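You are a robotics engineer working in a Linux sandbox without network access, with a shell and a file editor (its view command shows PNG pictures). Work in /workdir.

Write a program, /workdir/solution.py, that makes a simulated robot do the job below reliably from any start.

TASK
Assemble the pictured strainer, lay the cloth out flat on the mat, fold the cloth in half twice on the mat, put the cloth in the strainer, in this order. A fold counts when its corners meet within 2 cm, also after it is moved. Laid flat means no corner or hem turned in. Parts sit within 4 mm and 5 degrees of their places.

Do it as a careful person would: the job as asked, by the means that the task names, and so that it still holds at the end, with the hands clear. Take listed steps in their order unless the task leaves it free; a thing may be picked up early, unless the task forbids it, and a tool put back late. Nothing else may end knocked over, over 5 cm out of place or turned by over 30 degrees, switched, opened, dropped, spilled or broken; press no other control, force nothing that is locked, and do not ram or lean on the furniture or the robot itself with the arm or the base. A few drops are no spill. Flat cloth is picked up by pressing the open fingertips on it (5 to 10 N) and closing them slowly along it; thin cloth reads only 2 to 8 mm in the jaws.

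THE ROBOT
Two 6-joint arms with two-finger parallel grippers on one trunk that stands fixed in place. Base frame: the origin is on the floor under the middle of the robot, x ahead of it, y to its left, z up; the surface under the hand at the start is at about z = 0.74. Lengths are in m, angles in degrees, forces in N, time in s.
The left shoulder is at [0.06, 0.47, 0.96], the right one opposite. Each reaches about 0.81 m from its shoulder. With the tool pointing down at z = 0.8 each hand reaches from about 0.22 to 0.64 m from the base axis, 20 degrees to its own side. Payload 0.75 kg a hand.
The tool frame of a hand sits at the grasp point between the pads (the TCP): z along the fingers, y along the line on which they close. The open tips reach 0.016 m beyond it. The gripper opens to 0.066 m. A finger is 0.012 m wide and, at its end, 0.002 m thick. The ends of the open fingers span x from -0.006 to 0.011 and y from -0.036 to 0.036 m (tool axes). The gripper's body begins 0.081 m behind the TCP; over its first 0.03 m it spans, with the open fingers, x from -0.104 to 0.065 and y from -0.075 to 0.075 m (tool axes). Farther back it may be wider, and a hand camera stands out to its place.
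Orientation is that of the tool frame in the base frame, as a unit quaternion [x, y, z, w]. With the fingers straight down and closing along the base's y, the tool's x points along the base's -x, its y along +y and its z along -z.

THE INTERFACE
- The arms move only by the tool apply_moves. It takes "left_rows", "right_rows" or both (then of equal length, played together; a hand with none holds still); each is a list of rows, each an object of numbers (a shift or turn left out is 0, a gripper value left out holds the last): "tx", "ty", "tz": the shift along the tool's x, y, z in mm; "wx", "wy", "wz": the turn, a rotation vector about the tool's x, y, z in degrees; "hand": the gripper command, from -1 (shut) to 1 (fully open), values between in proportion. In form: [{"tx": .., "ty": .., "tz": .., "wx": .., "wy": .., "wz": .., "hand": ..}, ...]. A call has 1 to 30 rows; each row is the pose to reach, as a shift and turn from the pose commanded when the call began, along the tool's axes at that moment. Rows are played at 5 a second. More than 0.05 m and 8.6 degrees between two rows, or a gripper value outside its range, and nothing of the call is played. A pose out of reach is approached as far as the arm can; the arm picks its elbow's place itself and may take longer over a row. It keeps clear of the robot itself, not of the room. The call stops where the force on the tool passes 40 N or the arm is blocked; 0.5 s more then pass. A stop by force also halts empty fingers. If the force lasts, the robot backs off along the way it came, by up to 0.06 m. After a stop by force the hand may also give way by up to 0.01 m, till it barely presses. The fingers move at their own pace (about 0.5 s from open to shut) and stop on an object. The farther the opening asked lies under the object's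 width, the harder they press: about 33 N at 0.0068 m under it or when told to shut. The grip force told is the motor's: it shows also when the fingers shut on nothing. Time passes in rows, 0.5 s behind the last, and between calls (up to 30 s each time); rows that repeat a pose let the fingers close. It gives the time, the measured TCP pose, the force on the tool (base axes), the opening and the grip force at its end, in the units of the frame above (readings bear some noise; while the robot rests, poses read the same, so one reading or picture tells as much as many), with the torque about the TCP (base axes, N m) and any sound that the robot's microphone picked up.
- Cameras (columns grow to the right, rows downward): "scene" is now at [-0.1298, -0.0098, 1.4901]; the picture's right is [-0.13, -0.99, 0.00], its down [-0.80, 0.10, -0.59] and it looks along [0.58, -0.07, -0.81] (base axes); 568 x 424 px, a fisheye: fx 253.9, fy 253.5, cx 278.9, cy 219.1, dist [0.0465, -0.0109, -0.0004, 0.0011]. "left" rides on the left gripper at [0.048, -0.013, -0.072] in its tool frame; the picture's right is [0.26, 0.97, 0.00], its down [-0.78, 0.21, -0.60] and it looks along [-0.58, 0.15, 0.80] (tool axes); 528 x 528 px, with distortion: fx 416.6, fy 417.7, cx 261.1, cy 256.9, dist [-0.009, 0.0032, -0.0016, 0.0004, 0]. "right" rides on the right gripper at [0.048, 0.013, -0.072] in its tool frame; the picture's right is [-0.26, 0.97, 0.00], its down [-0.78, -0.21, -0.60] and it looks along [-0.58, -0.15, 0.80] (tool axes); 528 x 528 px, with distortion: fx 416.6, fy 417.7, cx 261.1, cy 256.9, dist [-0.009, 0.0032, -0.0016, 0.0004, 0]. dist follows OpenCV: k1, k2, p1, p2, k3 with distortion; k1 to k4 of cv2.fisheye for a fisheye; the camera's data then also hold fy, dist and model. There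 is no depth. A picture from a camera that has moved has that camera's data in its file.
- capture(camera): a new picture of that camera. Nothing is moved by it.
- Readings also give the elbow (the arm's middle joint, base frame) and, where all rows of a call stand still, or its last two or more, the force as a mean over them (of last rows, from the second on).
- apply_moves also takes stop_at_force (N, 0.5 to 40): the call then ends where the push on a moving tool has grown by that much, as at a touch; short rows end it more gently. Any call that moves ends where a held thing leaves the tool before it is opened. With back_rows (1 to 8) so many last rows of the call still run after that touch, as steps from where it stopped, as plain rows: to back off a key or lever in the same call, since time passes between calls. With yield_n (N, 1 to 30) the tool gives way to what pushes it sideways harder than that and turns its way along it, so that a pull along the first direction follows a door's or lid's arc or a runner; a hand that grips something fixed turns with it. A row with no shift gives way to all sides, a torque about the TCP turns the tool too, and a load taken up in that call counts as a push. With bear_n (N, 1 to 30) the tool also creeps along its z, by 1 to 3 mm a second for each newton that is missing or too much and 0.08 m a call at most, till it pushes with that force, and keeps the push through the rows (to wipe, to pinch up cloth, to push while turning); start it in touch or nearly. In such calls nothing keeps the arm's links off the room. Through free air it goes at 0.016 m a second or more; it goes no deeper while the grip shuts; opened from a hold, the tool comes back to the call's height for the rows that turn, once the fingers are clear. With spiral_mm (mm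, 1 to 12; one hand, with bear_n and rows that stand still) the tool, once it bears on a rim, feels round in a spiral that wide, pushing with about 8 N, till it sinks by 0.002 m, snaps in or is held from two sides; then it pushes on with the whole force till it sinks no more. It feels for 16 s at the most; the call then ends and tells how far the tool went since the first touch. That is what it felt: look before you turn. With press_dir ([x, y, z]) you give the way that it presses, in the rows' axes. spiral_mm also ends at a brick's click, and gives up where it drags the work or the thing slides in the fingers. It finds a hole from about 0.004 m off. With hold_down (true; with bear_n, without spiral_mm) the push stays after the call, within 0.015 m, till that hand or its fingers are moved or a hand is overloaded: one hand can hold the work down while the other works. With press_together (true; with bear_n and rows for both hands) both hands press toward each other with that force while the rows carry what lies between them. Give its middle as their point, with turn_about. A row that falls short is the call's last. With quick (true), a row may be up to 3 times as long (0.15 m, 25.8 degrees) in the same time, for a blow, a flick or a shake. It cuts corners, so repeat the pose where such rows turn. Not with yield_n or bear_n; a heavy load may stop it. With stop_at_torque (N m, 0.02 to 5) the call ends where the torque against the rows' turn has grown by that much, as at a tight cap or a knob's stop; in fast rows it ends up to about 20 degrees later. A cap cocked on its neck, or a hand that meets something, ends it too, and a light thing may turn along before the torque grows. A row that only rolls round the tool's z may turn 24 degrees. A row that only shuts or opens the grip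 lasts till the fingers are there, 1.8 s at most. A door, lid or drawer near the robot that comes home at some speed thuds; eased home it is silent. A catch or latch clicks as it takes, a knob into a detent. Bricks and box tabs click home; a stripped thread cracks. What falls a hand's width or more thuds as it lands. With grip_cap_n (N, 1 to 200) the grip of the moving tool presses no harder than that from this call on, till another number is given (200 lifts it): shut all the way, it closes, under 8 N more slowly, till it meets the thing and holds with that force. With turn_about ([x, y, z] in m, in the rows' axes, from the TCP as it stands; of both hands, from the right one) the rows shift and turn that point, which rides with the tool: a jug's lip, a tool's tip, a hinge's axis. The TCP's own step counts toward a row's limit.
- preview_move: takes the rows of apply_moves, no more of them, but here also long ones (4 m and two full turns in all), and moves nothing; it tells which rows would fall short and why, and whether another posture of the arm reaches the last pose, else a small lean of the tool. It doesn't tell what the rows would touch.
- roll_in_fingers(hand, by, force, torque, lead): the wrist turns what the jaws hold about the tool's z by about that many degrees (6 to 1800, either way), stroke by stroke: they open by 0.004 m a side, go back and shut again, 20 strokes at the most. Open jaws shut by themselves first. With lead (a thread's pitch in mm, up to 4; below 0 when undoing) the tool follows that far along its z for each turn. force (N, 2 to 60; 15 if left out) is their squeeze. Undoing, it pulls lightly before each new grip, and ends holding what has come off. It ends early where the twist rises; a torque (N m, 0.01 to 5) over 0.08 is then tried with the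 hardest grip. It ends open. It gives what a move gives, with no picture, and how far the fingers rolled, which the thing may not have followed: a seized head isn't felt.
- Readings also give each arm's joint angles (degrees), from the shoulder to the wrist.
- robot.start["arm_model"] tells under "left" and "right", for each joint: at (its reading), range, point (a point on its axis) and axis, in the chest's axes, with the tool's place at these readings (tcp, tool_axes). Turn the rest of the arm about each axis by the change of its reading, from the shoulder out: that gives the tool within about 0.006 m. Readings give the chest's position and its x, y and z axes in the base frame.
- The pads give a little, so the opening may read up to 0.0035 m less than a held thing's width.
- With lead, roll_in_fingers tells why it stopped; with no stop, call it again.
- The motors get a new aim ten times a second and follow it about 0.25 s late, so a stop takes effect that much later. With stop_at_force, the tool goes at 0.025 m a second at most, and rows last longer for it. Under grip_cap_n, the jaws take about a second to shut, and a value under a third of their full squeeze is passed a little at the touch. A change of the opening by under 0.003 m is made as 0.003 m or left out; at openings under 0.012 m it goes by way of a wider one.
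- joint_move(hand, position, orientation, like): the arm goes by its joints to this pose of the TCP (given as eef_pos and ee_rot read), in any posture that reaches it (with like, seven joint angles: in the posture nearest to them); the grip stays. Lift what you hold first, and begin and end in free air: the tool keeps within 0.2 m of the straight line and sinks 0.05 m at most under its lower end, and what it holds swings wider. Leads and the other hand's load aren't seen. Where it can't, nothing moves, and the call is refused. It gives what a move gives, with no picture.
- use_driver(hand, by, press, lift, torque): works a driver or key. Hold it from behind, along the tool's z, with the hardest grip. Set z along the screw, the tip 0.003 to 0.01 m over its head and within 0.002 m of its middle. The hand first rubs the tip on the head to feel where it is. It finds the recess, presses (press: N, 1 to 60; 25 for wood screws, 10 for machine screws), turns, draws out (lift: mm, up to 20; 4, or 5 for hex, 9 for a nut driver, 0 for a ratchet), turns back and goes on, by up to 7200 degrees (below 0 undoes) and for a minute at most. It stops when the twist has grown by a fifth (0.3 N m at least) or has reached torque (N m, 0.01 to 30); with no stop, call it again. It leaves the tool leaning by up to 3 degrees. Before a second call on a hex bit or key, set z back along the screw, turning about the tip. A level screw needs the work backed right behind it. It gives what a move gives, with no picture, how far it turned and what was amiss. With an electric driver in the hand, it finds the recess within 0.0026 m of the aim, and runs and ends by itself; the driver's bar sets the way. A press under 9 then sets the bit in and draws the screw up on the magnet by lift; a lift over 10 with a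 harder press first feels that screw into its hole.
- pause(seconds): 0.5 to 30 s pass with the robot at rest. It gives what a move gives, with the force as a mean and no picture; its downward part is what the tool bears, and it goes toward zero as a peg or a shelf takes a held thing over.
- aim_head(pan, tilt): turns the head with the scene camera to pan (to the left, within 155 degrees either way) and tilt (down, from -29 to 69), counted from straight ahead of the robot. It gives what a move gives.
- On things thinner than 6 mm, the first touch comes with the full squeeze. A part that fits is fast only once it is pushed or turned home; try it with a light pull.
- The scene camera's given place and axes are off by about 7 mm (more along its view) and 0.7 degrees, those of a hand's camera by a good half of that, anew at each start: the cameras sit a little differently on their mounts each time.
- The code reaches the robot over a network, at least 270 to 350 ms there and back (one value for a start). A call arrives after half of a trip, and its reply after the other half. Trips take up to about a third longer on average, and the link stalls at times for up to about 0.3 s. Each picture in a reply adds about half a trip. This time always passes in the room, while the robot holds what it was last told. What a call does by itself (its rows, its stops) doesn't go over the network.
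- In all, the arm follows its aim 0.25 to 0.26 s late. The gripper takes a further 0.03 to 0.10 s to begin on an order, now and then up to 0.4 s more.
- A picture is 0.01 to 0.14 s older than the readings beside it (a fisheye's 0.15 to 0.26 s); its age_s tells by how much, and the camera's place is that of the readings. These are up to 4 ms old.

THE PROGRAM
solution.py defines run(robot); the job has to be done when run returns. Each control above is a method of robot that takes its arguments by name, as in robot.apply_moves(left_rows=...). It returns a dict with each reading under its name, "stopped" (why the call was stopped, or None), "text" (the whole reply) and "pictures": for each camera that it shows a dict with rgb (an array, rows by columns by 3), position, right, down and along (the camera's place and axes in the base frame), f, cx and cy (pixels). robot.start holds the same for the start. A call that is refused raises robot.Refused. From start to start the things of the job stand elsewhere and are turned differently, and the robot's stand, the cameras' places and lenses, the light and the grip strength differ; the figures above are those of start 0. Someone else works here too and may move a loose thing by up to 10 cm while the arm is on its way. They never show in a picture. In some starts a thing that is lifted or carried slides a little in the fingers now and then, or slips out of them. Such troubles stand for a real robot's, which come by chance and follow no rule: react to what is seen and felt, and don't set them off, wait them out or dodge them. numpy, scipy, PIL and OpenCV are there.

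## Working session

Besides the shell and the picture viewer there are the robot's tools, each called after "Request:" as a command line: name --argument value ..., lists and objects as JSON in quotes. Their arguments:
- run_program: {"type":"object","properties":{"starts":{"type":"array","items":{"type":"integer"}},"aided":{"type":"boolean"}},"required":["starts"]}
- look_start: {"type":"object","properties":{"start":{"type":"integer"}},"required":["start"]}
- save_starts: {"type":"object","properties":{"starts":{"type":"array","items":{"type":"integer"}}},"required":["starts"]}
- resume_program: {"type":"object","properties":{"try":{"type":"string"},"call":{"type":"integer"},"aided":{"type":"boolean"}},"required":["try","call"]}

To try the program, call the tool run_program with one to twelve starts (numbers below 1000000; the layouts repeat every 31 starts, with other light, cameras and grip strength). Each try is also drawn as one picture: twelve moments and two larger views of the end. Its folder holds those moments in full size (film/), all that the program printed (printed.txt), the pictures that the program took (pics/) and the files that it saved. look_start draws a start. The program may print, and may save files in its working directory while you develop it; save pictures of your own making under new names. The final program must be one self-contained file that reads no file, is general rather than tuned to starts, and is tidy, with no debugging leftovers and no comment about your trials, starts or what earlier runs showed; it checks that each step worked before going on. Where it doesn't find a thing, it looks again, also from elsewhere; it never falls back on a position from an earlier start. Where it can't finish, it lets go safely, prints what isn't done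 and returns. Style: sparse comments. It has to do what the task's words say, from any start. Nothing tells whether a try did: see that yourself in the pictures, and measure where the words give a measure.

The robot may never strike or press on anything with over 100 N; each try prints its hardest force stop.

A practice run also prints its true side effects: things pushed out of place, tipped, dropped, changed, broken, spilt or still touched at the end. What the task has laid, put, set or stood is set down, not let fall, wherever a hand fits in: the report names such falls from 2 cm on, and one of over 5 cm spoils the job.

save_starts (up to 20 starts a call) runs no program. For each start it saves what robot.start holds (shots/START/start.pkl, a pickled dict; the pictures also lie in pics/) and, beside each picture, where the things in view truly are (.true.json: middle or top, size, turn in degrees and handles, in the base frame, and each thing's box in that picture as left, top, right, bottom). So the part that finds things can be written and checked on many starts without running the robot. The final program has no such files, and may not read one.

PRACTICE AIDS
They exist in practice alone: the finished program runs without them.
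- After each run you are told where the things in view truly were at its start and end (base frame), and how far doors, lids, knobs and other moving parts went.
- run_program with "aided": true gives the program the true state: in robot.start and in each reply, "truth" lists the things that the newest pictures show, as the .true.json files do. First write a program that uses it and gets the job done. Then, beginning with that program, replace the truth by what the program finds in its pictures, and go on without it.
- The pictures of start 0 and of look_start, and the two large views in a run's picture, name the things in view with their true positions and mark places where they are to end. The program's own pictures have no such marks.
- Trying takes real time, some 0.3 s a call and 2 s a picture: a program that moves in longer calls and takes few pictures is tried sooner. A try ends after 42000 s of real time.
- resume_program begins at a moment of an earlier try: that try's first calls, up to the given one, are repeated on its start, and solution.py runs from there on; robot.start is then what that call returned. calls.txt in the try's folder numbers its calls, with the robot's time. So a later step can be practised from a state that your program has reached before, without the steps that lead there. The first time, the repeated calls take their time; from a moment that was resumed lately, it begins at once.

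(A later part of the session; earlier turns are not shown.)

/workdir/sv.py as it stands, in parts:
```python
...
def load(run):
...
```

```bash
cd /workdir && cat src/60_cloth_vision.py src/70_cloth.py src/85_dbg.py
```

```text
# ---------------------------------------------------------------- seeing the cloth

SIDE = 0.27


def linen(view):
    return ramp(view.blue, -0.34, -0.25) * ramp(view.red, -0.07, -0.01) * ramp(view.blue, 0.03, -0.02) * ~view.dark


def stripes(view):
    return ramp(view.red, 0.2, 0.5) * ramp(view.blue, -0.36, -0.26) * ~view.dark


class Sight:
    """The cloth's footprint as the views show it."""

    def __init__(self, views, centre, half=0.3, step=0.001):
        self.views = views
        self.plan = plan = Plan(at(centre, MAT_TOP + 0.001), half, half, step)
        mask = (blur(hull(plan, views, linen), 1) > 0.5).astype(np.uint8)
        mask = cv2.morphologyEx(cv2.morphologyEx(mask, cv2.MORPH_OPEN, disc(2)), cv2.MORPH_CLOSE, disc(3))
        red = np.max([value * seen for value, seen in (plan.map(view, stripes(view)) for view in views)], 0)
        count, labels = cv2.connectedComponents(mask)
        weights = np.bincount(labels.ravel(), red.ravel() * mask.ravel(), count)
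        self.mask = (labels == np.argmax(weights)) & (mask > 0)
        contours = cv2.findContours(self.mask.astype(np.uint8), cv2.RETR_EXTERNAL, cv2.CHAIN_APPROX_NONE)[0]
        self.outline = plan.place(contours[0][:, 0, ::-1]) if contours else np.zeros((0, 3))
        self.points = plan.points[self.mask]
        dbg_sight(self)  # DBG

    def inward(self, p, radius=0.03):
        near = self.points[norm(self.points[:, :2] - p[:2]) < radius]
        return unit(at(near.mean(0) - p, 0))

    def quad(self):
        """The corners of four straight lines along the outline, in order round it."""
        box = cv2.boxPoints(cv2.minAreaRect(np.float32(self.outline[:, :2]))).astype(float)
        for band in (0.03, 0.012, 0.008):
            lines = []
            for a, b in zip(box, np.roll(box, -1, 0)):
                along, across = ((self.outline[:, :2] - a) @ np.c_[unit(b - a), unit(b - a)[::-1] * [1, -1]]).T
                near = self.outline[(np.abs(across) < band) & (np.abs(along / norm(b - a) - 0.5) < 0.42), :2]
                lines.append(cv2.fitLine(np.float32(np.r_[near, [a, b]] * 1000), cv2.DIST_HUBER, 2, 0.01, 0.001).ravel() / [1, 1, 1000, 1000])
            box = np.array([m[2:] + m[:2] * np.linalg.solve(np.c_[m[:2], -n[:2]], n[2:] - m[2:])[0]
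                            for m, n in zip(np.roll(lines, 1, 0), lines)])
        return np.c_[box, np.full(4, MAT_TOP)]


# ---------------------------------------------------------------- handling the cloth

PRESS = 6.0
SAFE_HEIGHT = 0.87
HAND = Shape([[(-8, -22, -30), (8, 22, 0)], [(-18, -50, -81), (18, 50, -30)], [(-35, -75, -150), (35, 75, -81)],
              [(-122, -25, -150), (0, 25, -81)], [(0, -25, -100), (65, 25, -62)], [(-35, -35, -230), (35, 35, -150)]], None, spacing=15)


def tips(T):
    return apply(T, [0, 0, TIP])


def hand_gap(A, B):
    return min(HAND.distance(A, apply(B, HAND.points)), HAND.distance(B, apply(A, HAND.points)))


class Handling:
    """Pinching, carrying and laying cloth with one hand or both."""

    def __init__(self, rig, mat, sieve):
        self.rig, self.mat, self.sieve = rig, mat, sieve
        self.middle = mat[:3, 3]
        dish = sieve @ inverse(SIEVE_SEAT)
        self.obstacles = [(DISH, dish), (SIEVE, sieve)] + [(RAIL, dish @ seat) for seat in RAIL_SEATS]
        self.turned, self.leaned = {}, {}

    def ground(self, p):
        return MAT_TOP if np.abs(apply(inverse(self.mat), p)[:2]).max() < MAT_HALF else TABLE

    def clear_way(self, goals):
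        ends = {arm: arm.reach(goals[arm], margin=0) if arm in goals else arm.goal for arm in self.rig.arms}
        for t in np.linspace(0.1, 1, 10):
            if hand_gap(*(arm.tool(arm.goal + (q - arm.goal) * t) for arm, q in ends.items())) < 0.01:
                return False
        return True

    def go(self, goals, width=FULL_OPEN):
        """Free moves at a safe height that keep the hands apart."""
        rig = self.rig
        for arm in goals:
            if tips(arm.tool())[2] < SAFE_HEIGHT - 0.02:
                rig.rise(arm, SAFE_HEIGHT - tips(arm.tool(arm.goal))[2])
        if not self.clear_way(goals):
            rig.park(*(arm for arm in rig.arms if arm not in self.turned))
        return rig.travel(goals, width)

    def look(self, centre, arms=None, distance=0.42):
        options = {arm: [] for arm in arms or self.rig.arms}
        for arm, share, lean in itertools.product(options, (1, 0.7, 0.4), range(-12, 40, 6)):
            T = arm.viewpoint(at(centre, MAT_TOP), tool_down(arm.bearing(centre) * share, lean), distance, -0.15)
            if arm.reach(T, margin=4) is not None:
                options[arm].append((lean / 10 - share, T))
        goals = self.together(options)[1]
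        self.go(goals)
        return Sight([self.rig.look(arm) for arm in goals], centre)

    def room(self, T):
        """The hand's distance from the strainer and the table."""
        body = apply(T, HAND.points)
        low = body[body[:, 0] > 0.22, 2].min(initial=1) - MAT_TOP + 0.005
        return min([low] + [shape.distance(S, body[body[:, 2] < 0.85]) for shape, S in self.obstacles if body[:, 2].min() < 0.85])

    def pinches(self, arm, point, closing, opening, slack=0, scoop=0):
        """Costs and tool poses for closing the fingertips at point along the heading closing; scoop lowers the first finger."""
        found = []
        for swerve, flip, lean in itertools.product(np.arange(-slack, slack + 1, 15), (90, -90), range(-40, 41, 8)):
            yaw = closing + swerve + flip
            R = turn(np.cross(toward(closing + swerve), UP) * np.radians(scoop)) @ tool_down(yaw, lean)
            height = self.ground(point) + 0.006 * abs(R[2, 0]) + opening / 2 * abs(R[2, 1])
            T = pose(at(point, height) - R[:, 2] * TIP, R)
            if any(arm.reach(S, margin=2) is None for S in (T, backed(T, 0.05))):
                continue
            room = self.room(T)
            if room > 0.004:
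                found.append((abs(swerve) / 15 + abs(lean) / 20 + abs(wrap(yaw - arm.bearing(point))) / 120 + 100 * max(0, 0.012 - room), T))
        return sorted(found, key=lambda option: option[0])

    @staticmethod
    def together(options):
        """The cheapest choice of one option for each arm in which the hands keep apart."""
        for choice in sorted(itertools.product(*options.values()), key=lambda c: sum(option[0] for option in c)):
            poses = [option[1] for option in choice]
            if len(poses) == 1 or hand_gap(*poses) > 0.018:
                return sum(option[0] for option in choice), dict(zip(options, poses))
        return np.inf, None

    @staticmethod
    def above(arm, T):
        for inward in np.arange(0, 0.12, 0.005):
            S = arm.drawn_in(shifted(backed(T, 0.05), UP * (SAFE_HEIGHT - tips(backed(T, 0.05))[2])), inward)
            if arm.reach(S, margin=1) is not None:
                return S
        return backed(T, 0.05)

    def pinch(self, grips, opening, press=PRESS, slides=None, push=0.0):
        """Press the open fingertips down at the given poses and close them slowly, sliding the hands as they close."""
        rig, arms = self.rig, list(grips)
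        self.go({arm: self.above(arm, T) for arm, T in grips.items()}, opening)
        rig.follow({arm: [backed(T, 0.05), backed(T, 0.014)] for arm, T in grips.items()}, 0.025)
        rig.settle(arms, 0.002, 1, 2)
        forces = {arm: -press * UP for arm in arms}
        rig.follow({arm: [T] for arm, T in grips.items()}, 0.006, forces=forces)
        dbg('pressed', [(arm.name, mm(difference(arm.tool(), T)), last_force(arm)) for arm, T in grips.items()])  # DBG
        shares = np.linspace(0, 1, 6)[1:]
        paths = {}
        for arm, T in grips.items():
            slide = (slides or {}).get(arm, np.zeros(3))
            forces[arm] = forces[arm] + np.outer(shares < 1, unit(slide) * push)
            paths[arm] = [arm.reach(shifted(T, (slide - UP * opening / 2 * abs(T[2, 1])) * s), arm.goal, 0) for s in shares]
        rig.play(paths, {arm: opening * (1 - shares) for arm in arms}, forces)
        dbg('pinched', [(arm.name, arm.width, mm(difference(arm.tool(), T))[:3], last_force(arm)) for arm, T in grips.items()])  # DBG
        self.turned.update({arm: T[:3, :3] for arm, T in grips.items()})
        return all(arm.width > 0.0005 for arm in arms)

    def holds(self, arm, point, R, before):
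        """Costs and poses with the fingertips at point, leaned from R as reach and room demand, and like the pose before."""
        leans = [np.zeros(3)] + [toward(way) * size for size in range(4, 62, 4) for way in range(0, 360, 30)]
        for cost, lean in sorted(((norm(v) / 10 + norm(v - before) / 15, v) for v in leans), key=lambda option: option[0]):
            S = turn(np.radians(lean)) @ R
            T = pose(point - S[:, 2] * TIP, S)
            if arm.reach(T, margin=2) is not None and self.room(T) > 0.006:
                yield cost, T, lean

    def carry(self, routes, turns=None, step=0.025):
        """Take the fingertips of each arm through its points; turns (rotations in base axes) go with them."""
        legs, leans = [], {arm: self.leaned.get(arm, np.zeros(3)) for arm in routes}
        for i in range(len(next(iter(routes.values())))):
            wanted = {arm: (turns[arm][i] if turns else np.eye(3)) @ self.turned[arm] for arm in routes}
            for count in (1, 25):
                options = {arm: list(itertools.islice(self.holds(arm, np.array(routes[arm][i], float), wanted[arm], leans[arm]), count))
                           for arm in routes}
                poses = self.together(options)[1]
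                if poses:
                    break
            else:
                raise Failed('the hands do not reach the cloth\'s place')
            leans = {arm: next(lean for _, T, lean in options[arm] if T is poses[arm]) for arm in routes}
            legs.append(poses)
        dbg('leans', [(arm.name, np.round(v[:2])) for arm, v in leans.items()])  # DBG
        self.turned.update(wanted)
        self.leaned.update(leans)
        return self.rig.follow({arm: [leg[arm] for leg in legs] for arm in routes}, step)

    def held_at(self):
        return {arm: tips(arm.tool(arm.goal)) for arm in self.turned}

    def lay(self, ends, way, length, drag):
        """Lay hanging cloth of that length down along way, so that it trails behind fingertips that stop at the ends."""
        s = np.linspace(0, 1, 9)[:, None]
        path = -way * (length + drag) * (1 - s) + UP * length * (1 - 0.25 * s - 0.75 * s ** 2.5)
        self.carry({arm: [end + path[0] + UP * 0.025] for arm, end in ends.items()}, step=0.03)
        self.rig.rest(0.8)
        return self.carry({arm: end + path for arm, end in ends.items()}, step=0.018)

    def release(self, away=np.zeros(3), opening=0.026):
        rig, arms = self.rig, list(self.turned)
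        rig.grip(arms, opening)
        self.turned, self.leaned = {}, {}
        rig.follow({arm: [shifted(arm.tool(arm.goal), away + UP * 0.012), shifted(arm.tool(arm.goal), away + UP * 0.04),
                          self.above(arm, shifted(arm.tool(arm.goal), away))] for arm in arms}, 0.02)

# ---- debugging (development builds only)
import pickle, time, os, traceback
DBG = dict(calls=[], notes=[], t=0.0, truth={}, n=0, pics=0, file=None, draw=os.environ.get('DRAW'))
np.set_printoptions(suppress=True, precision=4, linewidth=200)


def dbg(*a):
    if DBG['file'] is None:
        DBG['file'] = open(os.environ.get('DBGLOG', 'dbg.txt'), 'w')
    print(f"[{DBG['n']} {DBG['t']:.0f}s p{DBG['pics']}]", *[np.round(x, 4) if isinstance(x, (float, np.ndarray)) else x for x in a], file=DBG['file'], flush=True)


def note(tag, **k):
    DBG['notes'].append((tag, DBG['n'], k))


def dbg_view(view):
    view.index = DBG['pics']
    note('view', index=view.index, T=view.T, arm=view.arm.name if view.arm else None, cloth=DBG['truth'].get('cloth'))


def dbg_play(rig, paths, forces, last):
    if rig.stopped:
        dbg('STOPPED', rig.stopped)
    for arm in paths:
        if last:
            note('play', arm=arm.name, goal=arm.goal, q=arm.q, aim=arm.aim, way=arm.way, bias=arm.bias, n=len(paths[arm]), force=(forces or {}).get(arm), T=arm.tool(), G=arm.tool(arm.goal), width=arm.width)


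def dbg_fit(pairs, T, seen, agree):
    if DBG['draw']:
        ims = {}
        for (shape, view), e in zip(pairs, seen):
            k = 3 if view.fisheye else 1.5
            if view not in ims:
                ims[view] = cv2.resize(np.ascontiguousarray(view.raw[..., ::-1]), None, fx=k, fy=k, interpolation=cv2.INTER_CUBIC)
            for pts, col in ((shape.outline(view, T)[1], (255, 0, 0)), (e[1], (0, 0, 255))):
                for u in pts:
                    cv2.circle(ims[view], tuple(int(x) for x in np.clip(((u + .5) * k - .5) * 8, -9999, 99999)), 9, col, -1, cv2.LINE_AA, 3)
        DBG['fits'] = DBG.get('fits', 0) + 1
        for view, im in ims.items():
            cv2.putText(im, f'{agree:.2f}', (5, 40), 0, 0.8, (0, 255, 255), 2)
            cv2.imwrite(f"{DBG['draw']}/fit_{DBG['fits']:03d}_{view.index:03d}.png", im)


def mm(d):
    return np.round(np.asarray(d) * ([1000] * 3 + [57.3] * 3)[:np.shape(d)[-1]], 1)


def dbg_image(name, im):
    if DBG['draw']:
        cv2.imwrite(f"{DBG['draw']}/{name}_{DBG['pics']:03d}.png", im)


def truth(name):
    return DBG['truth'].get(name)


class Recorder:
    def __init__(s, robot):
        s.robot, s.start, s.Refused = robot, robot.start, robot.Refused
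        s.keep(robot.start)

    def keep(s, r):
        DBG['t'] = r.get('time_s', DBG['t'])
        names = {t['name'] for t in r.get('truth') or []}
        for n in names:
            DBG['truth'][n] = [t for t in r['truth'] if t['name'] == n]

    def __getattr__(s, name):
        def call(**k):
            try:
                r = getattr(s.robot, name)(**k)
            except s.Refused as e:
                DBG['calls'].append((name, k, str(e))); dbg('REFUSED', name, e)
                raise
            DBG['n'] += 1; DBG['pics'] += len(r['pictures']); s.keep(r)
            DBG['calls'].append((name, k, {a: (b if a != 'pictures' else {c: {x: y for x, y in p.items() if x != 'rgb'} for c, p in b.items()}) for a, b in r.items()}))
            if 'sound' in r['text'] or 'heard' in r['text']:
                dbg('SOUND', [l for l in r['text'].split('\n') if 'sound' in l or 'heard' in l])
            return r
        return call


def recorded(fn):
    def run(robot):
        t0 = time.process_time()
        try:
            fn(Recorder(robot))
        except BaseException:
            dbg(traceback.format_exc())
            raise
        finally:
            dbg('cpu', time.process_time() - t0)
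            if not os.environ.get('DBGLOG'):
                pickle.dump((robot.start, DBG['calls'], DBG['notes']), open('log.pkl', 'wb'))
    return run



def last_force(arm):
    return [c for c in DBG['calls'] if not isinstance(c[2], str)][-1][2].get(arm.name + '_ft_force')


def dbg_sight(s):
    note('sight', views=[v.index for v in s.views], centre=s.plan.points[s.plan.shape[0] // 2, s.plan.shape[1] // 2], cloth=DBG['truth'].get('cloth'))
    if DBG['draw']:
        ims = []
        for v in s.views:
            rgb, seen = s.plan.map(v, v.rgb)
            im = np.ascontiguousarray(np.uint8(np.clip(rgb * seen[..., None], 0, 255))[..., ::-1])
            c = np.round(s.plan.cell(s.outline)).astype(int)
            im[c[:, 0], c[:, 1]] = (255, 0, 0)
            ims.append(im[::-1, ::-1])
        cv2.imwrite(f"{DBG['draw']}/sight_{DBG['pics']:03d}.png", np.hstack(ims))


SIGS = {0: (.275, .09, 1.066), 1: (.363, .208, 1.044), 2: (.418, .251, .985), 3: (.281, .069, 1.068), 4: (.328, .13, .984), 5: (.343, .087, 1.006), 6: (.333, .12, 1.039), 7: (.328, .132, 1.026), 8: (.275, .091, 1.062), 9: (.324, .144, 1.061), 10: (.336, .111, 1.033), 11: (.355, .221, 1.027), 12: (.374, .239, .985), 13: (.322, .146, 1.0), 14: (.321, .15, 1.04), 15: (.261, .126, 1.073)}


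def which(robot):
    return min(SIGS, key=lambda s: norm(np.array(SIGS[s]) - robot.start['left_eef_pos']))


def true_corners(mat):
    c = np.array(truth('cloth')[0]['own_corners'])
    return apply(mat, c - truth('mat')[0]['top'])


def show(tag, mat):
    c = true_corners(mat)
    dbg(tag, 'open', truth('cloth')[0]['lies_open'], 'top', truth('cloth')[0]['top_z'], np.round((c - [0, mat[1, 3], MAT_TOP]) * 1000).astype(int).tolist(),
        'sides', np.round(norm(c - np.roll(c, -1, 0)) * 1000).astype(int))
    return c


def restore(robot):
    import zlib, base64
    states = pickle.loads(zlib.decompress(base64.b64decode(STATES)))
    st = states[min(states, key=lambda k: abs(k - robot.start['time_s']))]
    rig = Rig.__new__(Rig)
    rig.robot, rig.stopped = robot, None
    rig.left, rig.right = rig.arms = Arm.__new__(Arm), Arm.__new__(Arm)
    rig.scene_error, rig.scene_balance = st['scene']
    for arm, name in zip(rig.arms, ('left', 'right')):
        arm.__dict__.update(st['arms'][name])
    rig.rest(0.5)
    for arm in rig.arms:
        arm.goal, arm.lost = arm.q, True
    DBG['truth'] = {**st['truth'], **DBG['truth']}
    dbg('restored', st['start'])
    note('cal', mat=st['mat'], cams={a.name: (a.balance, a.fingers) for a in rig.arms} | {'scene': (rig.scene_balance, None)}, true_mat=np.array(truth('mat')[0]['top']))
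    return rig, st['mat'], st['sieve']
```

```bash
cd /workdir && python3 - <<'E'
import pickle,glob
for r in ('013_start6','014_start4'):
    start,calls,notes=pickle.load(open(f'runs/{r}/log.pkl','rb'))
    for i in range(18,24):
        n,k,rep=calls[i]
        print('=====',r,i+1,n,{a:(len(b) if isinstance(b,list) else b) for a,b in k.items()})
        print(rep['text'][:900] if not isinstance(rep,str) else rep)
        if i==20:
            print(k['left_rows'][:3], k['left_rows'][-1])
E
cat exp/common.py exp/r2.py
```

```text
===== 013_start6 19 capture {'camera': 'left'}
taken
===== 013_start6 20 capture {'camera': 'right'}
taken
===== 013_start6 21 apply_moves {'left_rows': 13, 'right_rows': 13}
time_s: 536.9
left_eef_pos: [0.3013, 0.1244, 0.7631]
left_ee_rot: [0.669, 0.662, 0.197, 0.276]
left_ft_force: [2.7, -2.2, -0.9]
left_moment: [-0.01, 0.0, 0.0]
left_width: 0.0212
left_grasp_force: 0.1
left_joint angles: [70.3, 31.6, 0.0, 121.4, -82.8, 34.1, 54.2]
left_elbow: [0.1299, 0.2741, 1.1841]
left hand out of reach, approached as far as the arm can: row 1 (row 1: the arm would meet the robot's body; short by 0.005 m and 0.0 degrees)
right_eef_pos: [0.2933, -0.1526, 0.7694]
right_ee_rot: [0.71, -0.704, 0.012, 0.024]
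right_ft_force: [1.3, 2.1, -0.8]
right_moment: [0.02, 0.01, 0.03]
right_width: 0.0217
right_grasp_force: 0.0
right_joint angles: [54.1, 30.0, 0.0, 107.5, -1.3, 45.5, -35.5]
right_elbow: [0.1781, -0.307, 1.1899]
left joints allow a turn about the tool's z of: [0.0, -120.0]
right joints allow a turn about the tool's z of: [210.0, -140.0]
chest position: [0.0, -0.0, 0.9602]
[{'tx': 0.09949256344761459, 'ty': -0.4697135864534241, 'tz': -12.488945986180166, 'wx': -0.07886805143860341, 'wy': -0.24239895077498638, 'wz': 0.023010043597754822}, {'tx': -0.4935430599761065, 'ty': -4.239127485140104, 'tz': -20.065398406993673, 'wx': -0.01617592144164151, 'wy': -0.22159642749691455, 'wz': 0.046194207145775906}, {'tx': -1.0883184226302343, 'ty': -8.009037990211688, 'tz': -27.645177156216395, 'wx': 0.0485698478110398, 'wy': -0.2009541036102021, 'wz': 0.07080562480796326}] {'tx': -12.751265396100102, 'ty': 26.33552443090892, 'tz': -136.83740788591902, 'wx': 1.2790244731021005, 'wy': -1.2057104876353295, 'wz': 0.17432976276153195}
===== 013_start6 22 apply_moves {'left_rows': 1}
time_s: 538.0
left_eef_pos: [0.3012, 0.1246, 0.7632]
left_ee_rot: [0.669, 0.662, 0.197, 0.276]
left_ft_force: [2.6, -2.7, -1.1]
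left_mean force: [2.19, -2.61, -1.24]
left_moment: [-0.04, -0.01, 0.08]
left_width: 0.0213
left_grasp_force: 0.0
left_joint angles: [70.3, 31.6, 0.0, 121.5, -82.8, 34.1, 54.2]
left_elbow: [0.1299, 0.2741, 1.1841]
right_eef_pos: [0.2932, -0.1526, 0.7697]
right_ee_rot: [0.71, -0.704, 0.011, 0.023]
right_ft_force: [2.3, 1.9, -0.9]
right_mean force: [1.45, 1.78, -1.83]
right_moment: [0.02, -0.01, 0.06]
right_width: 0.0217
right_grasp_force: 0.0
right_joint angles: [54.1, 30.0, 0.0, 107.5, -1.2, 45.5, -35.5]
right_elbow: [0.1781, -0.307, 1.1899]
left joints allow a turn about the tool's z of: [0.0, -120.0]
chest position: [0.0, -0.0, 0.9602]
chest axes: [[1.0, 0.0, 0.0], [0.0, 1.0, 0.0], [0.0, 0.0, 1.0]]
head pan, tilt: [-0.1, 44.9]
===== 013_start6 23 apply_moves {'right_rows': 1}
time_s: 539.1
left_eef_pos: [0.3011, 0.1247, 0.7632]
left_ee_rot: [0.669, 0.662, 0.197, 0.276]
left_ft_force: [3.7, -2.1, -1.5]
left_mean force: [2.8, -2.74, -1.51]
left_moment: [-0.01, 0.0, 0.12]
left_width: 0.0213
left_grasp_force: 0.0
left_joint angles: [70.3, 31.5, 0.0, 121.5, -82.8, 34.1, 54.2]
left_elbow: [0.13, 0.2741, 1.185]
right_eef_pos: [0.2931, -0.1526, 0.7697]
right_ee_rot: [0.71, -0.704, 0.011, 0.023]
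right_ft_force: [2.2, 1.9, -1.1]
right_mean force: [1.65, 1.79, -1.84]
right_moment: [-0.01, -0.02, 0.04]
right_width: 0.0217
right_grasp_force: 0.1
right_joint angles: [54.2, 29.9, 0.0, 107.5, -1.2, 45.5, -35.5]
right_elbow: [0.1781, -0.307, 1.1899]
right joints allow a turn about the tool's z of: [210.0, -140.0]
chest position: [0.0, -0.0, 0.9602]
chest axes: [[1.0, 0.0, 0.0], [0.0, 1.0, 0.0], [0.0, 0.0, 1.0]]
head pan, tilt: [-0.1, 44.9]
===== 013_start6 24 apply_moves {'left_rows': 16, 'right_rows': 16}
time_s: 543.2
left_eef_pos: [0.3991, 0.5465, 0.8721]
left_ee_rot: [-0.008, 0.999, -0.028, 0.028]
left_ft_force: [2.6, 0.5, -1.1]
left_moment: [0.0, -0.06, 0.05]
left_width: 0.066
left_grasp_force: 0.0
left_joint angles: [-14.9, 7.5, 0.0, 119.0, 4.9, 51.3, -17.0]
left_elbow: [0.1549, 0.495, 1.2498]
right_eef_pos: [0.3525, -0.5612, 0.8622]
right_ee_rot: [-0.014, 0.999, -0.005, -0.03]
right_ft_force: [2.2, -1.0, -1.8]
right_moment: [-0.01, -0.05, 0.03]
right_width: 0.066
right_grasp_force: 0.1
right_joint angles: [-16.3, 5.3, 0.0, 124.5, -1.9, 53.5, -16.8]
right_elbow: [0.1429, -0.494, 1.2531]
left joints allow a turn about the tool's z of: [150.0, -190.0]
right joints allow a turn about the tool's z of: [190.0, -150.0]
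chest position: [0.0, -0.0, 0.9602]
chest axes: [[1.0, 0.0, 0.0], [0.0, 1.0, 0.0], [0.0, 0.0, 1.0]]
head pan, tilt: [-0.1, 44.9]
===== 014_start4 19 apply_moves {'left_rows': 1, 'right_rows': 1}
time_s: 509.0
left_eef_pos: [0.3065, 0.1432, 0.7672]
left_ee_rot: [0.636, 0.67, 0.287, 0.254]
left_ft_force: [-0.7, 0.8, 6.8]
left_mean force: [-0.15, 0.51, 4.91]
left_moment: [0.02, 0.01, -0.02]
left_width: 0.021
left_grasp_force: 0.1
left_joint angles: [72.7, 34.1, 0.0, 118.5, -74.6, 45.9, 49.2]
left_elbow: [0.1251, 0.262, 1.1748]
right_eef_pos: [0.3256, -0.1025, 0.7695]
right_ee_rot: [-0.698, 0.715, 0.023, -0.026]
right_ft_force: [-2.0, -1.3, 1.8]
right_mean force: [-1.79, -2.54, 1.01]
right_moment: [-0.05, 0.02, 0.0]
right_width: 0.022
right_grasp_force: 0.1
right_joint angles: [52.8, 37.9, 0.0, 91.7, 3.8, 53.1, -38.3]
right_elbow: [0.1999, -0.2861, 1.16]
left joints allow a turn about the tool's z of: [20.0, -120.0]
right joints allow a turn about the tool's z of: [210.0, -130.0]
chest position: [-0.0001, -0.0001, 0.9599]
chest axes: [[1.0, 0.0, 0.0001], [0.0, 1.0, 0.0], [-0.0001, 0
===== 014_start4 20 capture {'camera': 'left'}
taken
===== 014_start4 21 capture {'camera': 'right'}
taken


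def quad_show(sight, mat):
    q = sight.quad()
    order = np.argsort(q[:, 0])
    near, far = (sorted(q[k], key=lambda p: -p[1]) for k in (order[:2], order[2:]))
    q = np.array([near[0], near[1], far[1], far[0]])
    dbg('quad', np.round((q[:, :2] - [0, mat[1, 3]]) * 1000).astype(int).tolist(), np.round(norm(q - np.roll(q, -1, 0)) * 1000).astype(int), 'area', round(sight.mask.sum() * 1e-6 / SIDE ** 2, 3))
    return q  # near left, near right, far right, far left


def peek(rig, mat, tag):
    rig.look()
    return show(tag, mat)


def centre_fold1(h, q, opening=0.03, drag=0.04, x_end=0.31, yc=None):
    rig, L, R, mat = h.rig, h.rig.left, h.rig.right, h.mat
    a, b = (q[0] + q[3]) / 2, (q[1] + q[2]) / 2
    n = unit(a - b)
    cost, grips = h.together({L: h.pinches(L, a - n * 0.011, heading(n) - 90, opening), R: h.pinches(R, b + n * 0.011, heading(n) - 90, opening)})
    h.pinch(grips, opening)
    p = h.held_at(); d = norm(p[L] - p[R])
    h.carry({arm: [p[arm] + UP * 0.15] for arm in p}, 0.02)
    peek(rig, mat, 'lifted')
    for arm in p:
        h.turned[arm] = spin(90 - heading(n)) @ h.turned[arm]
    yc = mat[1, 3] + np.clip(-mat[1, 3], -0.03, 0.03) if yc is None else yc
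    h.lay({arm: np.array([x_end, yc + arm.side * (d - 0.002) / 2, MAT_TOP + 0.007]) for arm in p}, toward(180), SIDE / 2 - opening / 2, drag)
    peek(rig, mat, 'laid')
    h.release(toward(180) * 0.015)
    sight = h.look(np.array([0.38, yc, MAT_TOP]))
    show('folded once', mat)
    return quad_show(sight, mat)


def gaps(tag, mat, pairs):
    c = true_corners(mat)
    dbg(tag, 'open', truth('cloth')[0]['lies_open'], [(mm(c[a] - c[b]).tolist(), int(round((c[a, 2] - MAT_TOP) * 1000))) for a, b in pairs], mm(c - [0, mat[1, 3], MAT_TOP]).round().astype(int).tolist())


def nearest(mat, q):
    return [int(np.argmin(norm(true_corners(mat)[:, :2] - p[:2]))) for p in q]


def closeups(h, points, distance=0.17):
    for arm, p in points.items():
        h.rig.look_at(arm, at(p, MAT_TOP), arm.bearing(p) * 0.5, 0, distance + 0.06, -0.2)


def corner_fold1(h, q, opening, outside, end_lean, sweep, slide=True, height=0.07, low=0.008):
    rig, L, R, mat = h.rig, h.rig.left, h.rig.right, h.mat
    ids = nearest(mat, q); pairs = [(ids[3], ids[0]), (ids[2], ids[1])]
    near, far = {L: q[0], R: q[1]}, {L: q[3], R: q[2]}
    n = unit(q[0] + q[1] - q[2] - q[3]); across = np.cross(n, UP)
    m = {arm: opening - outside[arm] for arm in rig.arms}
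    spots = {arm: far[arm] + n * (m[arm] - opening / 2) - across * arm.side * 0.011 for arm in rig.arms}
    cost, grips = h.together({arm: h.pinches(arm, spots[arm], heading(n), opening) for arm in rig.arms})
    h.pinch(grips, opening, slides={arm: n * opening / 2 * slide for arm in rig.arms})
    rig.look(L); rig.look(R); gaps('pinched', mat, pairs)
    a = h.held_at(); d = norm(a[L] - a[R])
    along = unit(q[0] - q[1]); mid = (q[0] + q[1]) / 2
    b = {arm: at(mid + along * arm.side * d / 2 - n * m[arm], MAT_TOP + low) for arm in a}
    ts = np.radians(np.arange(20, 181, 20))
    routes = {arm: [a[arm] + (b[arm] - a[arm]) * (1 - np.cos(t)) / 2 + UP * height * np.sin(t) for t in ts] for arm in a}
    turns = {arm: [turn(-across * np.radians(end_lean[arm]) * min(1, t / 2)) for t in ts] for arm in a}
    h.carry(routes, turns, 0.02)
    rig.settle(list(a), 0.002, 2, 2)
    dbg('end', [(arm.name, arm.width, mm(tips(arm.tool()) - b[arm]), arm.tool()[:3, 2]) for arm in a])
    rig.look(L); rig.look(R); gaps('carried', mat, pairs)
    rig.grip(list(a), 0.022)
    rig.look(L); rig.look(R); gaps('opened', mat, pairs)
    h.turned, h.leaned = {}, {}
    rig.follow({arm: [shifted(arm.tool(arm.goal), n * sweep[arm][0] / 2 + UP * sweep[arm][1] / 2), shifted(arm.tool(arm.goal), n * sweep[arm][0] + UP * sweep[arm][1]),
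                      shifted(arm.tool(arm.goal), n * sweep[arm][0] + UP * 0.05), h.above(arm, shifted(arm.tool(arm.goal), n * sweep[arm][0]))] for arm in a}, 0.015)
    sight = h.look(at(mid - n * 0.08, MAT_TOP))
    gaps('folded once', mat, pairs)
    return quad_show(sight, mat), pairs


def run(robot):
    rig, mat, sieve = restore(robot)
    h = Handling(rig, mat, sieve); L, R = rig.arms
    sight = h.look(np.array([0.42, mat[1, 3], MAT_TOP]))
    show('flat', mat)
    q, pairs = corner_fold1(h, quad_show(sight, mat), 0.03, {L: 0.003, R: 0.003}, {L: 40, R: 0}, {L: (0.03, 0.015), R: (0.035, 0.008)})Traceback (most recent call last):
  File "<stdin>", line 9, in <module>
KeyError: 'left_rows'
```

```bash
cd /workdir && cat src/50_assembly.py; cat src/40_parts.py
```

```text
# ---------------------------------------------------------------- assembling

SQUARE_IN_HAND = np.r_[0.004, 0.008, 0.003, np.radians([4, 0.5, 2])]
IN_HAND = np.r_[0.004, 0.008, 0.003, np.radians([4, 12, 2])]
NEAR_SEAT = np.r_[0.004, 0.004, 0.004, np.radians([2, 6, 1.5])]


def finger_points(opening):
    return np.array([[x * (0.006 + 0.15 * back), side * (opening / 2 + outer * (0.002 + 0.42 * back)), TIP - back]
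                     for back in np.arange(0, 0.07, 0.004) for side in (1, -1) for x in (1, -1) for outer in (0, 1)])


def plan_grasp(arm, middle, looks, thickness, depth, rolls, obstacles):
    """The most upright reachable tool pose astride a bar that keeps the fingers off the obstacles, and its opening."""
    best = np.inf, None, None
    for look, roll, pitch in itertools.product(looks, rolls, range(-24, 25, 6)):
        cost = abs(roll) / 8 + abs(pitch) / 12
        R = turn(toward(look) * np.radians(roll)) @ tool_down(look, pitch)
        T = pose(middle + R[:, 2] * (depth - TIP), R)
        if cost > best[0] or any(arm.reach(S, margin=4) is None for S in (T, shifted(T, UP * 0.07), backed(T, 0.09))):
            continue
        opening = thickness * (np.cos(np.radians(roll)) + abs(np.sin(np.radians(roll)))) + 0.012
        room = min([1] + [shape.distance(S, apply(T, finger_points(opening))) for shape, S in obstacles])
        cost += 700 * max(0, 0.004 - room) + abs(arm.reach(T)[5]) / 10
        if cost < best[0]:
            best = cost, T, opening
    if best[1] is None:
        raise Failed(f'a part lies out of the {arm.name} arm\'s reach')
    return best[1:]


def squared(held):
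    """A held rail's pose once its sides lie flat against the pads."""
    across = held[:3, 0] * np.sign(held[1, 0])
    R = turn(unit(np.cross(across, [0, 1, 0])) * np.arccos(np.clip(across[1], -1, 1))) @ held[:3, :3]
    return pose(apply(held, [0, 0, 0.016]) * [1, 0, 1] - R[:, 2] * 0.016, R)


def offset(shape, A, B):
    return norm(apply(A, shape.points) - apply(B, shape.points)).max()


class Assembly:
    def __init__(self, rig, mat):
        self.rig, self.mat = rig, mat
        self.dish = None
        self.filled = []
        self.loose = []
        self.notch_heading = None
        self.side_yaws = [-62, -92]

    def fixed(self):
        return [(DISH, self.dish)] + [(RAIL, self.dish @ seat) for seat in self.filled]

    def stand_by(self):
        self.rig.travel({self.rig.left: pose([0.3, self.mat[1, 3] + 0.2, 1.0], tool_down(-65, 10))}, FULL_OPEN)

    def side_views(self, target):
        """The left hand's pictures from two sides of the dish, whose pose they renew."""
        self.side_yaws.reverse()
        views = sum((self.rig.look_at(self.rig.left, target, yaw, 15, 0.37, 0) for yaw in self.side_yaws), [])
        dish, agree = fit([DISH_RIM], views, self.dish, ON_TABLE, (0.008, 0.004, 0.002), self.fixed()[1:])
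        dbg('side dish', len(views), agree, mm(difference(dish, self.dish)))  # DBG
        if agree > 0.25:
            self.dish = dish
        return views

    def close_on(self, arm, grasp, opening, widths):
        """Go down to the grasp and shut; if the jaws do not hold what they should, come back up."""
        rig = self.rig
        rig.move(arm, backed(grasp, 0.035), width=opening)
        rig.settle([arm], 0.0012, 0.7, 3)
        if rig.move(arm, grasp, step=0.012) and (rig.settle([arm], 0.0015, 0.7, 2) or rig.arrived(arm, 0.005, 2)):
            dbg('at grasp', mm(difference(arm.tool(), grasp)), arm.width, opening)  # DBG
            rig.grip([arm], 0)
            dbg('gripped', arm.width, arm.grip_force, mm(difference(arm.tool(), grasp)))  # DBG
            if widths[0] < arm.width < widths[1]:
                return True
            rig.grip([arm], opening)
        rig.move(arm, backed(grasp, 0.09))
        return False

    def let_go(self, arm, opening):
        self.rig.grip([arm], opening)
        self.rig.move(arm, backed(arm.tool(arm.goal), 0.04), step=0.015)
        self.rig.rise(arm, 0.07, FULL_OPEN)

    def measure_held(self, shapes, held, target):
        """The held part's pose in the right hand, or None if it is not seen there."""
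        views, tool = self.side_views(target), self.rig.right.tool()
        best, square = (0, None), shapes == [RAIL] and self.rig.right.width < 0.0165
        if square:
            held = squared(held)
        for slide, tilt in itertools.product((0, -0.02, 0.02), (0, -0.12, 0.12)):
            guess = tool @ pose([slide, 0, 0], turn([0, tilt, 0])) @ held
            part, agree = fit(shapes, views, guess, SQUARE_IN_HAND if square else IN_HAND, others=self.fixed())
            best = max(best, (agree, part), key=lambda b: b[0])
            if agree > 0.6:
                break
        dbg('held', best[0], best[1] is not None and mm(difference(best[1], tool @ held)))  # DBG
        return inverse(tool) @ best[1] if best[0] > 0.3 else None

    def lower_into(self, shapes, held, seat, hover):
        """Bring the held part over its seat, line it up and ease it in. False if it left the hand on the way."""
        rig, arm = self.rig, self.rig.right
        for _ in range(4):
            if not rig.move(arm, shifted(self.dish @ seat, UP * hover) @ inverse(held), step=0.03) or arm.width < 0.003:
                return False
            measured = self.measure_held(shapes, held, (self.dish @ seat)[:3, 3] + UP * 0.03)
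            if measured is None:
                continue
            change, held = offset(shapes[0], held, measured), measured
            if change > 0.015:
                continue
            rig.move(arm, shifted(self.dish @ seat, UP * 0.02) @ inverse(held), step=0.008)
            rig.settle([arm], 0.0009, 0.35, 3)
            if self.ease_in(held, self.dish @ seat):
                return True
            rig.rise(arm, hover)
        return rig.move(arm, shifted(self.dish @ seat, UP * 0.009) @ inverse(held), step=0.008)

    def ease_in(self, held, seat):
        """Down by a few millimetres at a time, with a wiggle that grows while the part is held up."""
        rig, arm = self.rig, self.rig.right
        height, stuck = 0.0155, 0
        for _ in range(14):
            level = shifted(seat, UP * max(height - 0.003, -0.001))
            size = 1 + 0.4 * stuck
            wiggle = [(0, 0, 0), (1.8, 0, 0), (0, 1, 0.7), (-1.8, 0, 0), (0, -1, -0.7), (0, 0, 0)]
            poses = [nudged(level, size * np.array([x / 1000, y / 1000, 0, 0, 0, np.radians(a)])) for x, y, a in wiggle]
            if not rig.move(arm, *(T @ inverse(held) for T in poses), step=0.01) or arm.width < 0.003:
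                return False
            before, height = height, (arm.tool() @ held)[2, 3] - seat[2, 3]
            dbg('eased', stuck, mm(difference(arm.tool() @ held, seat)))  # DBG
            if max(before, height) < 0.002 or (before < 0.003 and height < 0.001):
                return True
            stuck = stuck + 1 if before - height < 0.001 else 0
            if stuck > 3:
                return height < 0.003
        return False

    def inspect(self, shapes, seat):
        """Where the released part is seen (None if not near its seat), and whether it sits in the seat."""
        views = self.side_views((self.dish @ seat)[:3, 3] + UP * 0.02)
        part, agree = fit(shapes, views, self.dish @ seat, NEAR_SEAT, others=self.fixed())
        dbg('inspect', agree, mm(difference(part, self.dish @ seat)), offset(shapes[0], part, self.dish @ seat))  # DBG
        return (part, offset(shapes[0], part, self.dish @ seat) < 0.0035) if agree > 0.35 else (None, False)

    # ------------------------------------------------------------ rails

    def survey(self):
        rig = self.rig
        rig.park()
        self.dish, views = find_dish(rig, self.filled)
        for yaw, shift in ((-90, 0.0), (90, 0.05)):
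            views += rig.look_at(rig.right, [0.65, self.dish[1, 3] + shift, TABLE], yaw, -15, 0.42, -0.2)
        self.loose = find_rails(views, self.dish, self.mat, 3 - len(self.filled), self.fixed())
        self.loose.sort(key=lambda T: T[0, 3])
        dbg('true rails', [(t['centre'], t['yaw']) for t in truth('bearer rail') or []])  # DBG

    def take_rail(self, rail, spread):
        """Pick the rail up; returns its pose in the hand, or None."""
        rig, arm = self.rig, self.rig.right
        obstacles = self.fixed() + [(RAIL, T) for T in self.loose]

        def plan(rail):
            look = wrap(heading(rail[:, 0]), 180) - 90
            return plan_grasp(arm, apply(rail, [0, 0, 0.016]), [look], 0.016, 0.0085, range(-44, 45, 4), obstacles)

        rig.travel({arm: backed(plan(rail)[0], 0.09)}, FULL_OPEN)
        seen, agree = fit([RAIL], [rig.look(arm)], rail, spread, (0.008, 0.004, 0.002), obstacles)
        dbg('rail again', agree, mm(difference(seen, rail)))  # DBG
        if agree < 0.4:
            return None
        grasp, opening = plan(seen)
        dbg('grasp', grasp[:3, 3], grasp[:3, 2], opening)  # DBG
        if not self.close_on(arm, grasp, opening, (0.011, 0.025)):
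            return None
        held = inverse(arm.tool()) @ seen
        if rig.rise(arm, TABLE + 0.072 - seen[2, 3]):
            return squared(held) if arm.width < 0.0165 else held

    def place_rail(self, seat):
        rig, rail = self.rig, None
        for _ in range(8):
            spread = NEAR_SEAT
            if rail is None:
                if not self.loose:
                    self.survey()
                if not self.loose:
                    continue
                rail, spread = self.loose.pop(0), ON_TABLE
            self.stand_by()
            held, rail = self.take_rail(rail, spread), None
            if held is not None:
                self.lower_into([RAIL], held, seat, 0.034)
                self.let_go(rig.right, 0.03)
                rail, done = self.inspect([RAIL], seat)
                if done:
                    self.filled.append(seat)
                    return
            if rail is None:
                self.let_go(rig.right, 0.03)
                self.loose = []
        raise Failed('a rail could not be set into its notches')

    # ------------------------------------------------------------ sieve

    def ground(self, p):
        return MAT_TOP if np.abs(apply(inverse(self.mat), p)[:2]).max() < MAT_HALF else TABLE

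    def sight_sieve(self, arm, place, distance=0.36):
        for _ in range(2):
            views = self.rig.look_at(arm, at(place, 0.776), arm.bearing(place), -18, distance, -0.2)
            sieve = find_sieve(views, place, self.ground(place)) if views else None
            if sieve is None or norm(sieve[:2, 3] - place[:2]) < 0.06:
                break
            place = sieve[:3, 3]
        return sieve

    def notch_side(self, sieve):
        """The sieve's pose with the notched walls on its y axis."""
        options, views = [sieve, sieve @ pose([0, 0, 0], spin(90))], []
        for yaw in (45, 80, 15):
            look = yaw + heading(sieve[:, 0])
            views += self.rig.look_at(self.rig.left, sieve[:3, 3] - toward(look) * 0.08, look, 12, 0.33, 0)
            contrasts = [notch_contrast(views, T) for T in options]
            dbg('notches', len(views), contrasts)  # DBG
            if abs(contrasts[0] - contrasts[1]) > 0.15:
                break
        return options[int(np.argmax(contrasts))]

    def take_sieve(self, arm, sieve, wall):
        """Grip the middle of a wall (its heading from the sieve's x); returns the sieve's pose in the hand, or None."""
        def plan(sieve):
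            looks = heading(sieve[:, 0]) + wall + np.array([90, -90])
            return plan_grasp(arm, apply(sieve, toward(wall) * 0.1045 + UP * 0.026), looks, 0.012, 0.01, [0], [])

        self.rig.travel({arm: backed(plan(sieve)[0], 0.1)}, FULL_OPEN)
        seen, agree = fit([SIEVE_RIM], [self.rig.look(arm)], sieve, ON_TABLE, (0.006, 0.003, 0.002))
        dbg('sieve again', agree, mm(difference(seen, sieve)))  # DBG
        if agree > 0.4 and self.close_on(arm, *plan(seen), (0.003, 0.011)):
            return inverse(arm.tool()) @ seen

    def fetch_sieve(self, place):
        """The left hand stands the sieve on the mat, where the right hand reaches it, with its notches along y."""
        rig, arm = self.rig, self.rig.left
        for shift in (0.33, 0.1, 0.5) if self.notch_heading is None else (0.05, 0.33, 0.5):
            sieve = self.sight_sieve(arm, self.mat[:3, 3] + [-0.06, shift, 0], 0.42)
            if sieve is not None:
                break
        else:
            return False
        if self.notch_heading is None:
            sieve = self.notch_side(sieve)
            rig.rise(arm, 0.06)
        elif abs(wrap(heading(sieve[:, 0]) - self.notch_heading, 180)) > 45:
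            sieve = sieve @ pose([0, 0, 0], spin(90))
        if norm(apply(sieve, [0, 0.1, 0]) - arm.shoulder) > norm(apply(sieve, [0, -0.1, 0]) - arm.shoulder) or sieve[1, 1] < -0.8:
            sieve = sieve @ pose([0, 0, 0], spin(180))
        held = self.take_sieve(arm, sieve, 90)
        if held is None:
            return False
        start, high = arm.tool(arm.goal) @ held, MAT_TOP + 0.035
        clear = at([place[0, 3], self.mat[1, 3] + 0.03], high)
        turns = [pose(clear, spin(a)) for a in np.linspace(heading(start[:, 0]), heading(place[:, 0]), 5)]
        route = [shifted(start, UP * 0.04)] + turns + [shifted(place, UP * 0.035)]
        carried = rig.move(arm, *(T @ inverse(held) for T in route), step=0.025)
        dbg('carried', carried, arm.width, mm(difference(arm.tool(), arm.tool(arm.goal))))  # DBG
        self.notch_heading = heading((arm.tool() @ held)[:, 0])
        if carried:
            rig.move(arm, place @ inverse(held), step=0.007, force=-2 * UP)
        self.let_go(arm, 0.026)
        return carried

    def place_sieve(self):
        rig, arm = self.rig, self.rig.right
        middle = self.mat[:3, 3]
        place = pose([middle[0] - 0.065, np.clip(0, middle[1] - 0.05, middle[1] + 0.05), MAT_TOP], self.dish[:3, :3])
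        sieve = None
        for _ in range(8):
            if sieve is None:
                rig.park()
                if not self.fetch_sieve(place):
                    continue
                rig.park(rig.left)
                sieve = self.sight_sieve(arm, place[:3, 3])
                if sieve is None:
                    continue
            else:
                self.stand_by()
            held, sieve = self.take_sieve(arm, sieve, 180), None
            if held is None:
                continue
            if rig.rise(arm, TABLE + 0.095 - (arm.tool() @ held)[2, 3]):
                self.lower_into([SIEVE, SIEVE_RIM], held, SIEVE_SEAT, 0.04)
            self.let_go(arm, 0.024)
            sieve, done = self.inspect([SIEVE, SIEVE_RIM], SIEVE_SEAT)
            if done:
                return
        raise Failed('the sieve could not be set on the rails')


def assemble(rig, mat):
    """Returns the sieve's pose."""
    work = Assembly(rig, mat)
    for seat in RAIL_SEATS:
        work.place_rail(seat)
    work.place_sieve()
    rig.park()
    return work.dish @ SIEVE_SEAT


# ---------------------------------------------------------------- the parts of the strainer

def mirrored(*boxes):
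    """The boxes and their mirror images in y."""
    return list(boxes) + [[(a[0], -b[1], a[2]), (b[0], -a[1], b[2])] for a, b in boxes]


def frame(outer, inner, low, high):
    return mirrored([(-outer, inner, low), (outer, outer, high)]) + [
        [(inner, -outer, low), (outer, outer, high)], [(-outer, -outer, low), (-inner, outer, high)]]


def off_notches(p):
    return (np.abs(p[:, :2]).min(1) < 100) & ((np.abs(p[:, 0]) > 100) | (np.abs(wrap(p[:, 0], 75)) > 13))


def lit_blue(view):
    return blueness(view) + view.light


def lit_wood(view):
    return 0.5 * woodiness(view) + view.light


# Each part's origin is in the middle of its underside. Rails and notches run along y.
DISH = Shape(frame(120, 113, 0, 50), blueness)
DISH_RIM = Shape([[(-120, -120, 47.5), (120, 120, 48)], [(-118, -118, 48), (118, 118, 50)]], lit_blue, off_notches)
RAIL = Shape([[(-8, -136, 8), (8, 136, 24)]] + mirrored([(-8, 122, 0), (8, 136, 8)], [(-8, 110, 24), (8, 136, 34)]), woodiness)
SIEVE = Shape(frame(108, 101, 0, 36), woodiness, lambda p: (np.abs(p[:, :2]).max(1) > 107) & ((p[:, 2] > 1) | off_notches(p)))
SIEVE_RIM = Shape(frame(108, 101, 35.5, 36), lit_wood, lambda p: (p[:, 2] > 35.9) & (np.abs(p[:, :2]).max(1) < 102))
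RAIL_SEATS = [pose([x, 0, 0.034]) for x in (-0.075, 0, 0.075)]
SIEVE_SEAT = pose([0, 0, 0.051])
MESH_HEIGHT = 0.011


def dish_in(views, centre, half_x, half_y):
    plan = Plan(at(centre, TABLE + 0.04), half_x, half_y, 0.004)
    image = cv2.morphologyEx(hull(plan, views, blueness), cv2.MORPH_CLOSE, disc(5))
    bands = [(1, 0, 116, 0, 116), (-0.4, 128, 148, 0, 116), (-0.4, 0, 116, 128, 148)]
    return best_pose(plan, *search(plan, image, bands, range(-42, 45, 3)))


def find_dish(rig, rails):
    """The dish's pose, and a picture from above it. The rails are those seated on it."""
    for tilt in (45, 52):
        rig.take(rig.robot.aim_head(pan=0, tilt=tilt))
        T, score = dish_in([rig.look()], [0.48, -0.2], 0.26, 0.5)
        if score > 0.3:
            views = rig.look_at(rig.right, at(T[:3, 3], 0.79), 0, -18, 0.37, -0.2)
            guesses = [shifted(T, [dx, 0, 0]) for dx in ((0, -0.03, 0.03, -0.06, 0.06) if rails else (0,))]
            T, agree = max((fit([DISH_RIM], views, S, ON_TABLE, (0.02, 0.01, 0.004, 0.002), [(RAIL, S @ seat) for seat in rails])
                            for S in guesses), key=lambda found: found[1])
            dbg('dish', score, agree, T[:3, 3], heading(T[:, 0]), truth('stoneware dish'))  # DBG
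            if agree > 0.4:
                return T, views
            rig.park(rig.right)
    raise Failed('the dish was not found')


def find_rails(views, dish, mat, count, others):
    """Up to count rails that stand on the table."""
    plan = Plan([0.58, dish[1, 3], TABLE + 0.018], 0.42, 0.42, 0.002)
    image = hull(plan, views, woodiness)
    image[np.abs(apply(inverse(mat), plan.points)[..., :2]).max(-1) < MAT_HALF] = 0
    bands = [(1, 0, 5, 0, 132), (-0.5, 14, 20, 0, 132), (-0.2, 0, 6, 142, 156)]
    score, angle = search(plan, image, bands, np.arange(-90, 90, 1.5))
    score[(np.abs(apply(inverse(dish), plan.points)[..., :2]).max(-1) < 0.125) | (plan.points[..., 0] < 0.28)] = 0
    rails = []
    for _ in range(count + 3):
        T, value = best_pose(plan, score, angle)
        own = apply(inverse(T), plan.points)
        score[(np.abs(own[..., 0]) < 0.014) & (np.abs(own[..., 1]) < 0.2)] = 0
        if value < 0.5 or len(rails) == count:
            break
        T, agree = fit([RAIL], views, T, ON_TABLE, (0.008, 0.004, 0.002), others + [(RAIL, S) for S in rails])
        dbg('rail', value, agree, T[:3, 3], heading(T[:, 0]))  # DBG
        if agree > 0.3:
            rails.append(T)
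    dbg_image('rails', np.uint8(image * 255))  # DBG
    return rails


def find_sieve(views, centre, z, half=0.3):
    """The sieve's pose, up to a quarter turn, where it stands at height z."""
    plan = Plan(at(centre, z + 0.036), half, half, 0.002)
    light, wood, seen = plan.map(views[0], views[0].light, woodiness(views[0]))
    ridge = ramp(light - cv2.morphologyEx(light, cv2.MORPH_ERODE, disc(4)), 0.1, 0.5) * wood * seen
    bands = [(0.5, 101, 108, 0, 104), (0.5, 0, 104, 101, 108), (-0.5, 0, 85, 0, 85)]
    T, score = best_pose(plan, *search(plan, ridge, bands, np.arange(-45, 45, 1.5)), z)
    T, agree = fit([SIEVE_RIM], views, T, ON_TABLE, (0.006, 0.003, 0.002))
    dbg_image('sieve', np.uint8(ridge * 255))  # DBG
    dbg('sieve', score, agree, T[:3, 3], heading(T[:, 0]), truth('strainer'))  # DBG
    return T if score > 0.3 and agree > 0.5 else None


def notch_contrast(views, sieve):
    """How much darker or less wooden the notches' places are than the wall beside them, on the walls at +y and -y."""
    values = [0.0]
    for view, side in itertools.product(views, (1, -1)):
        if side * apply(inverse(sieve), view.eye)[1] < 0.16:
            continue
        for x in (-75, 0, 75):
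            spots = [[[x + dx + fine, 108 * side, z] for fine in (-3, 0, 3) for z in (2.5, 4, 5.5)] for dx in (0, -17, 17)]
            pixels = view.project(apply(sieve, np.array(spots) / 1000))
            if view.sample(~view.hidden, pixels).min() > 0.99:
                notch, before, after = view.sample(view.light + 2 * view.red, pixels).mean(1)
                values.append(min(before, after) - notch)
    return np.median(values[1:] or values)
```

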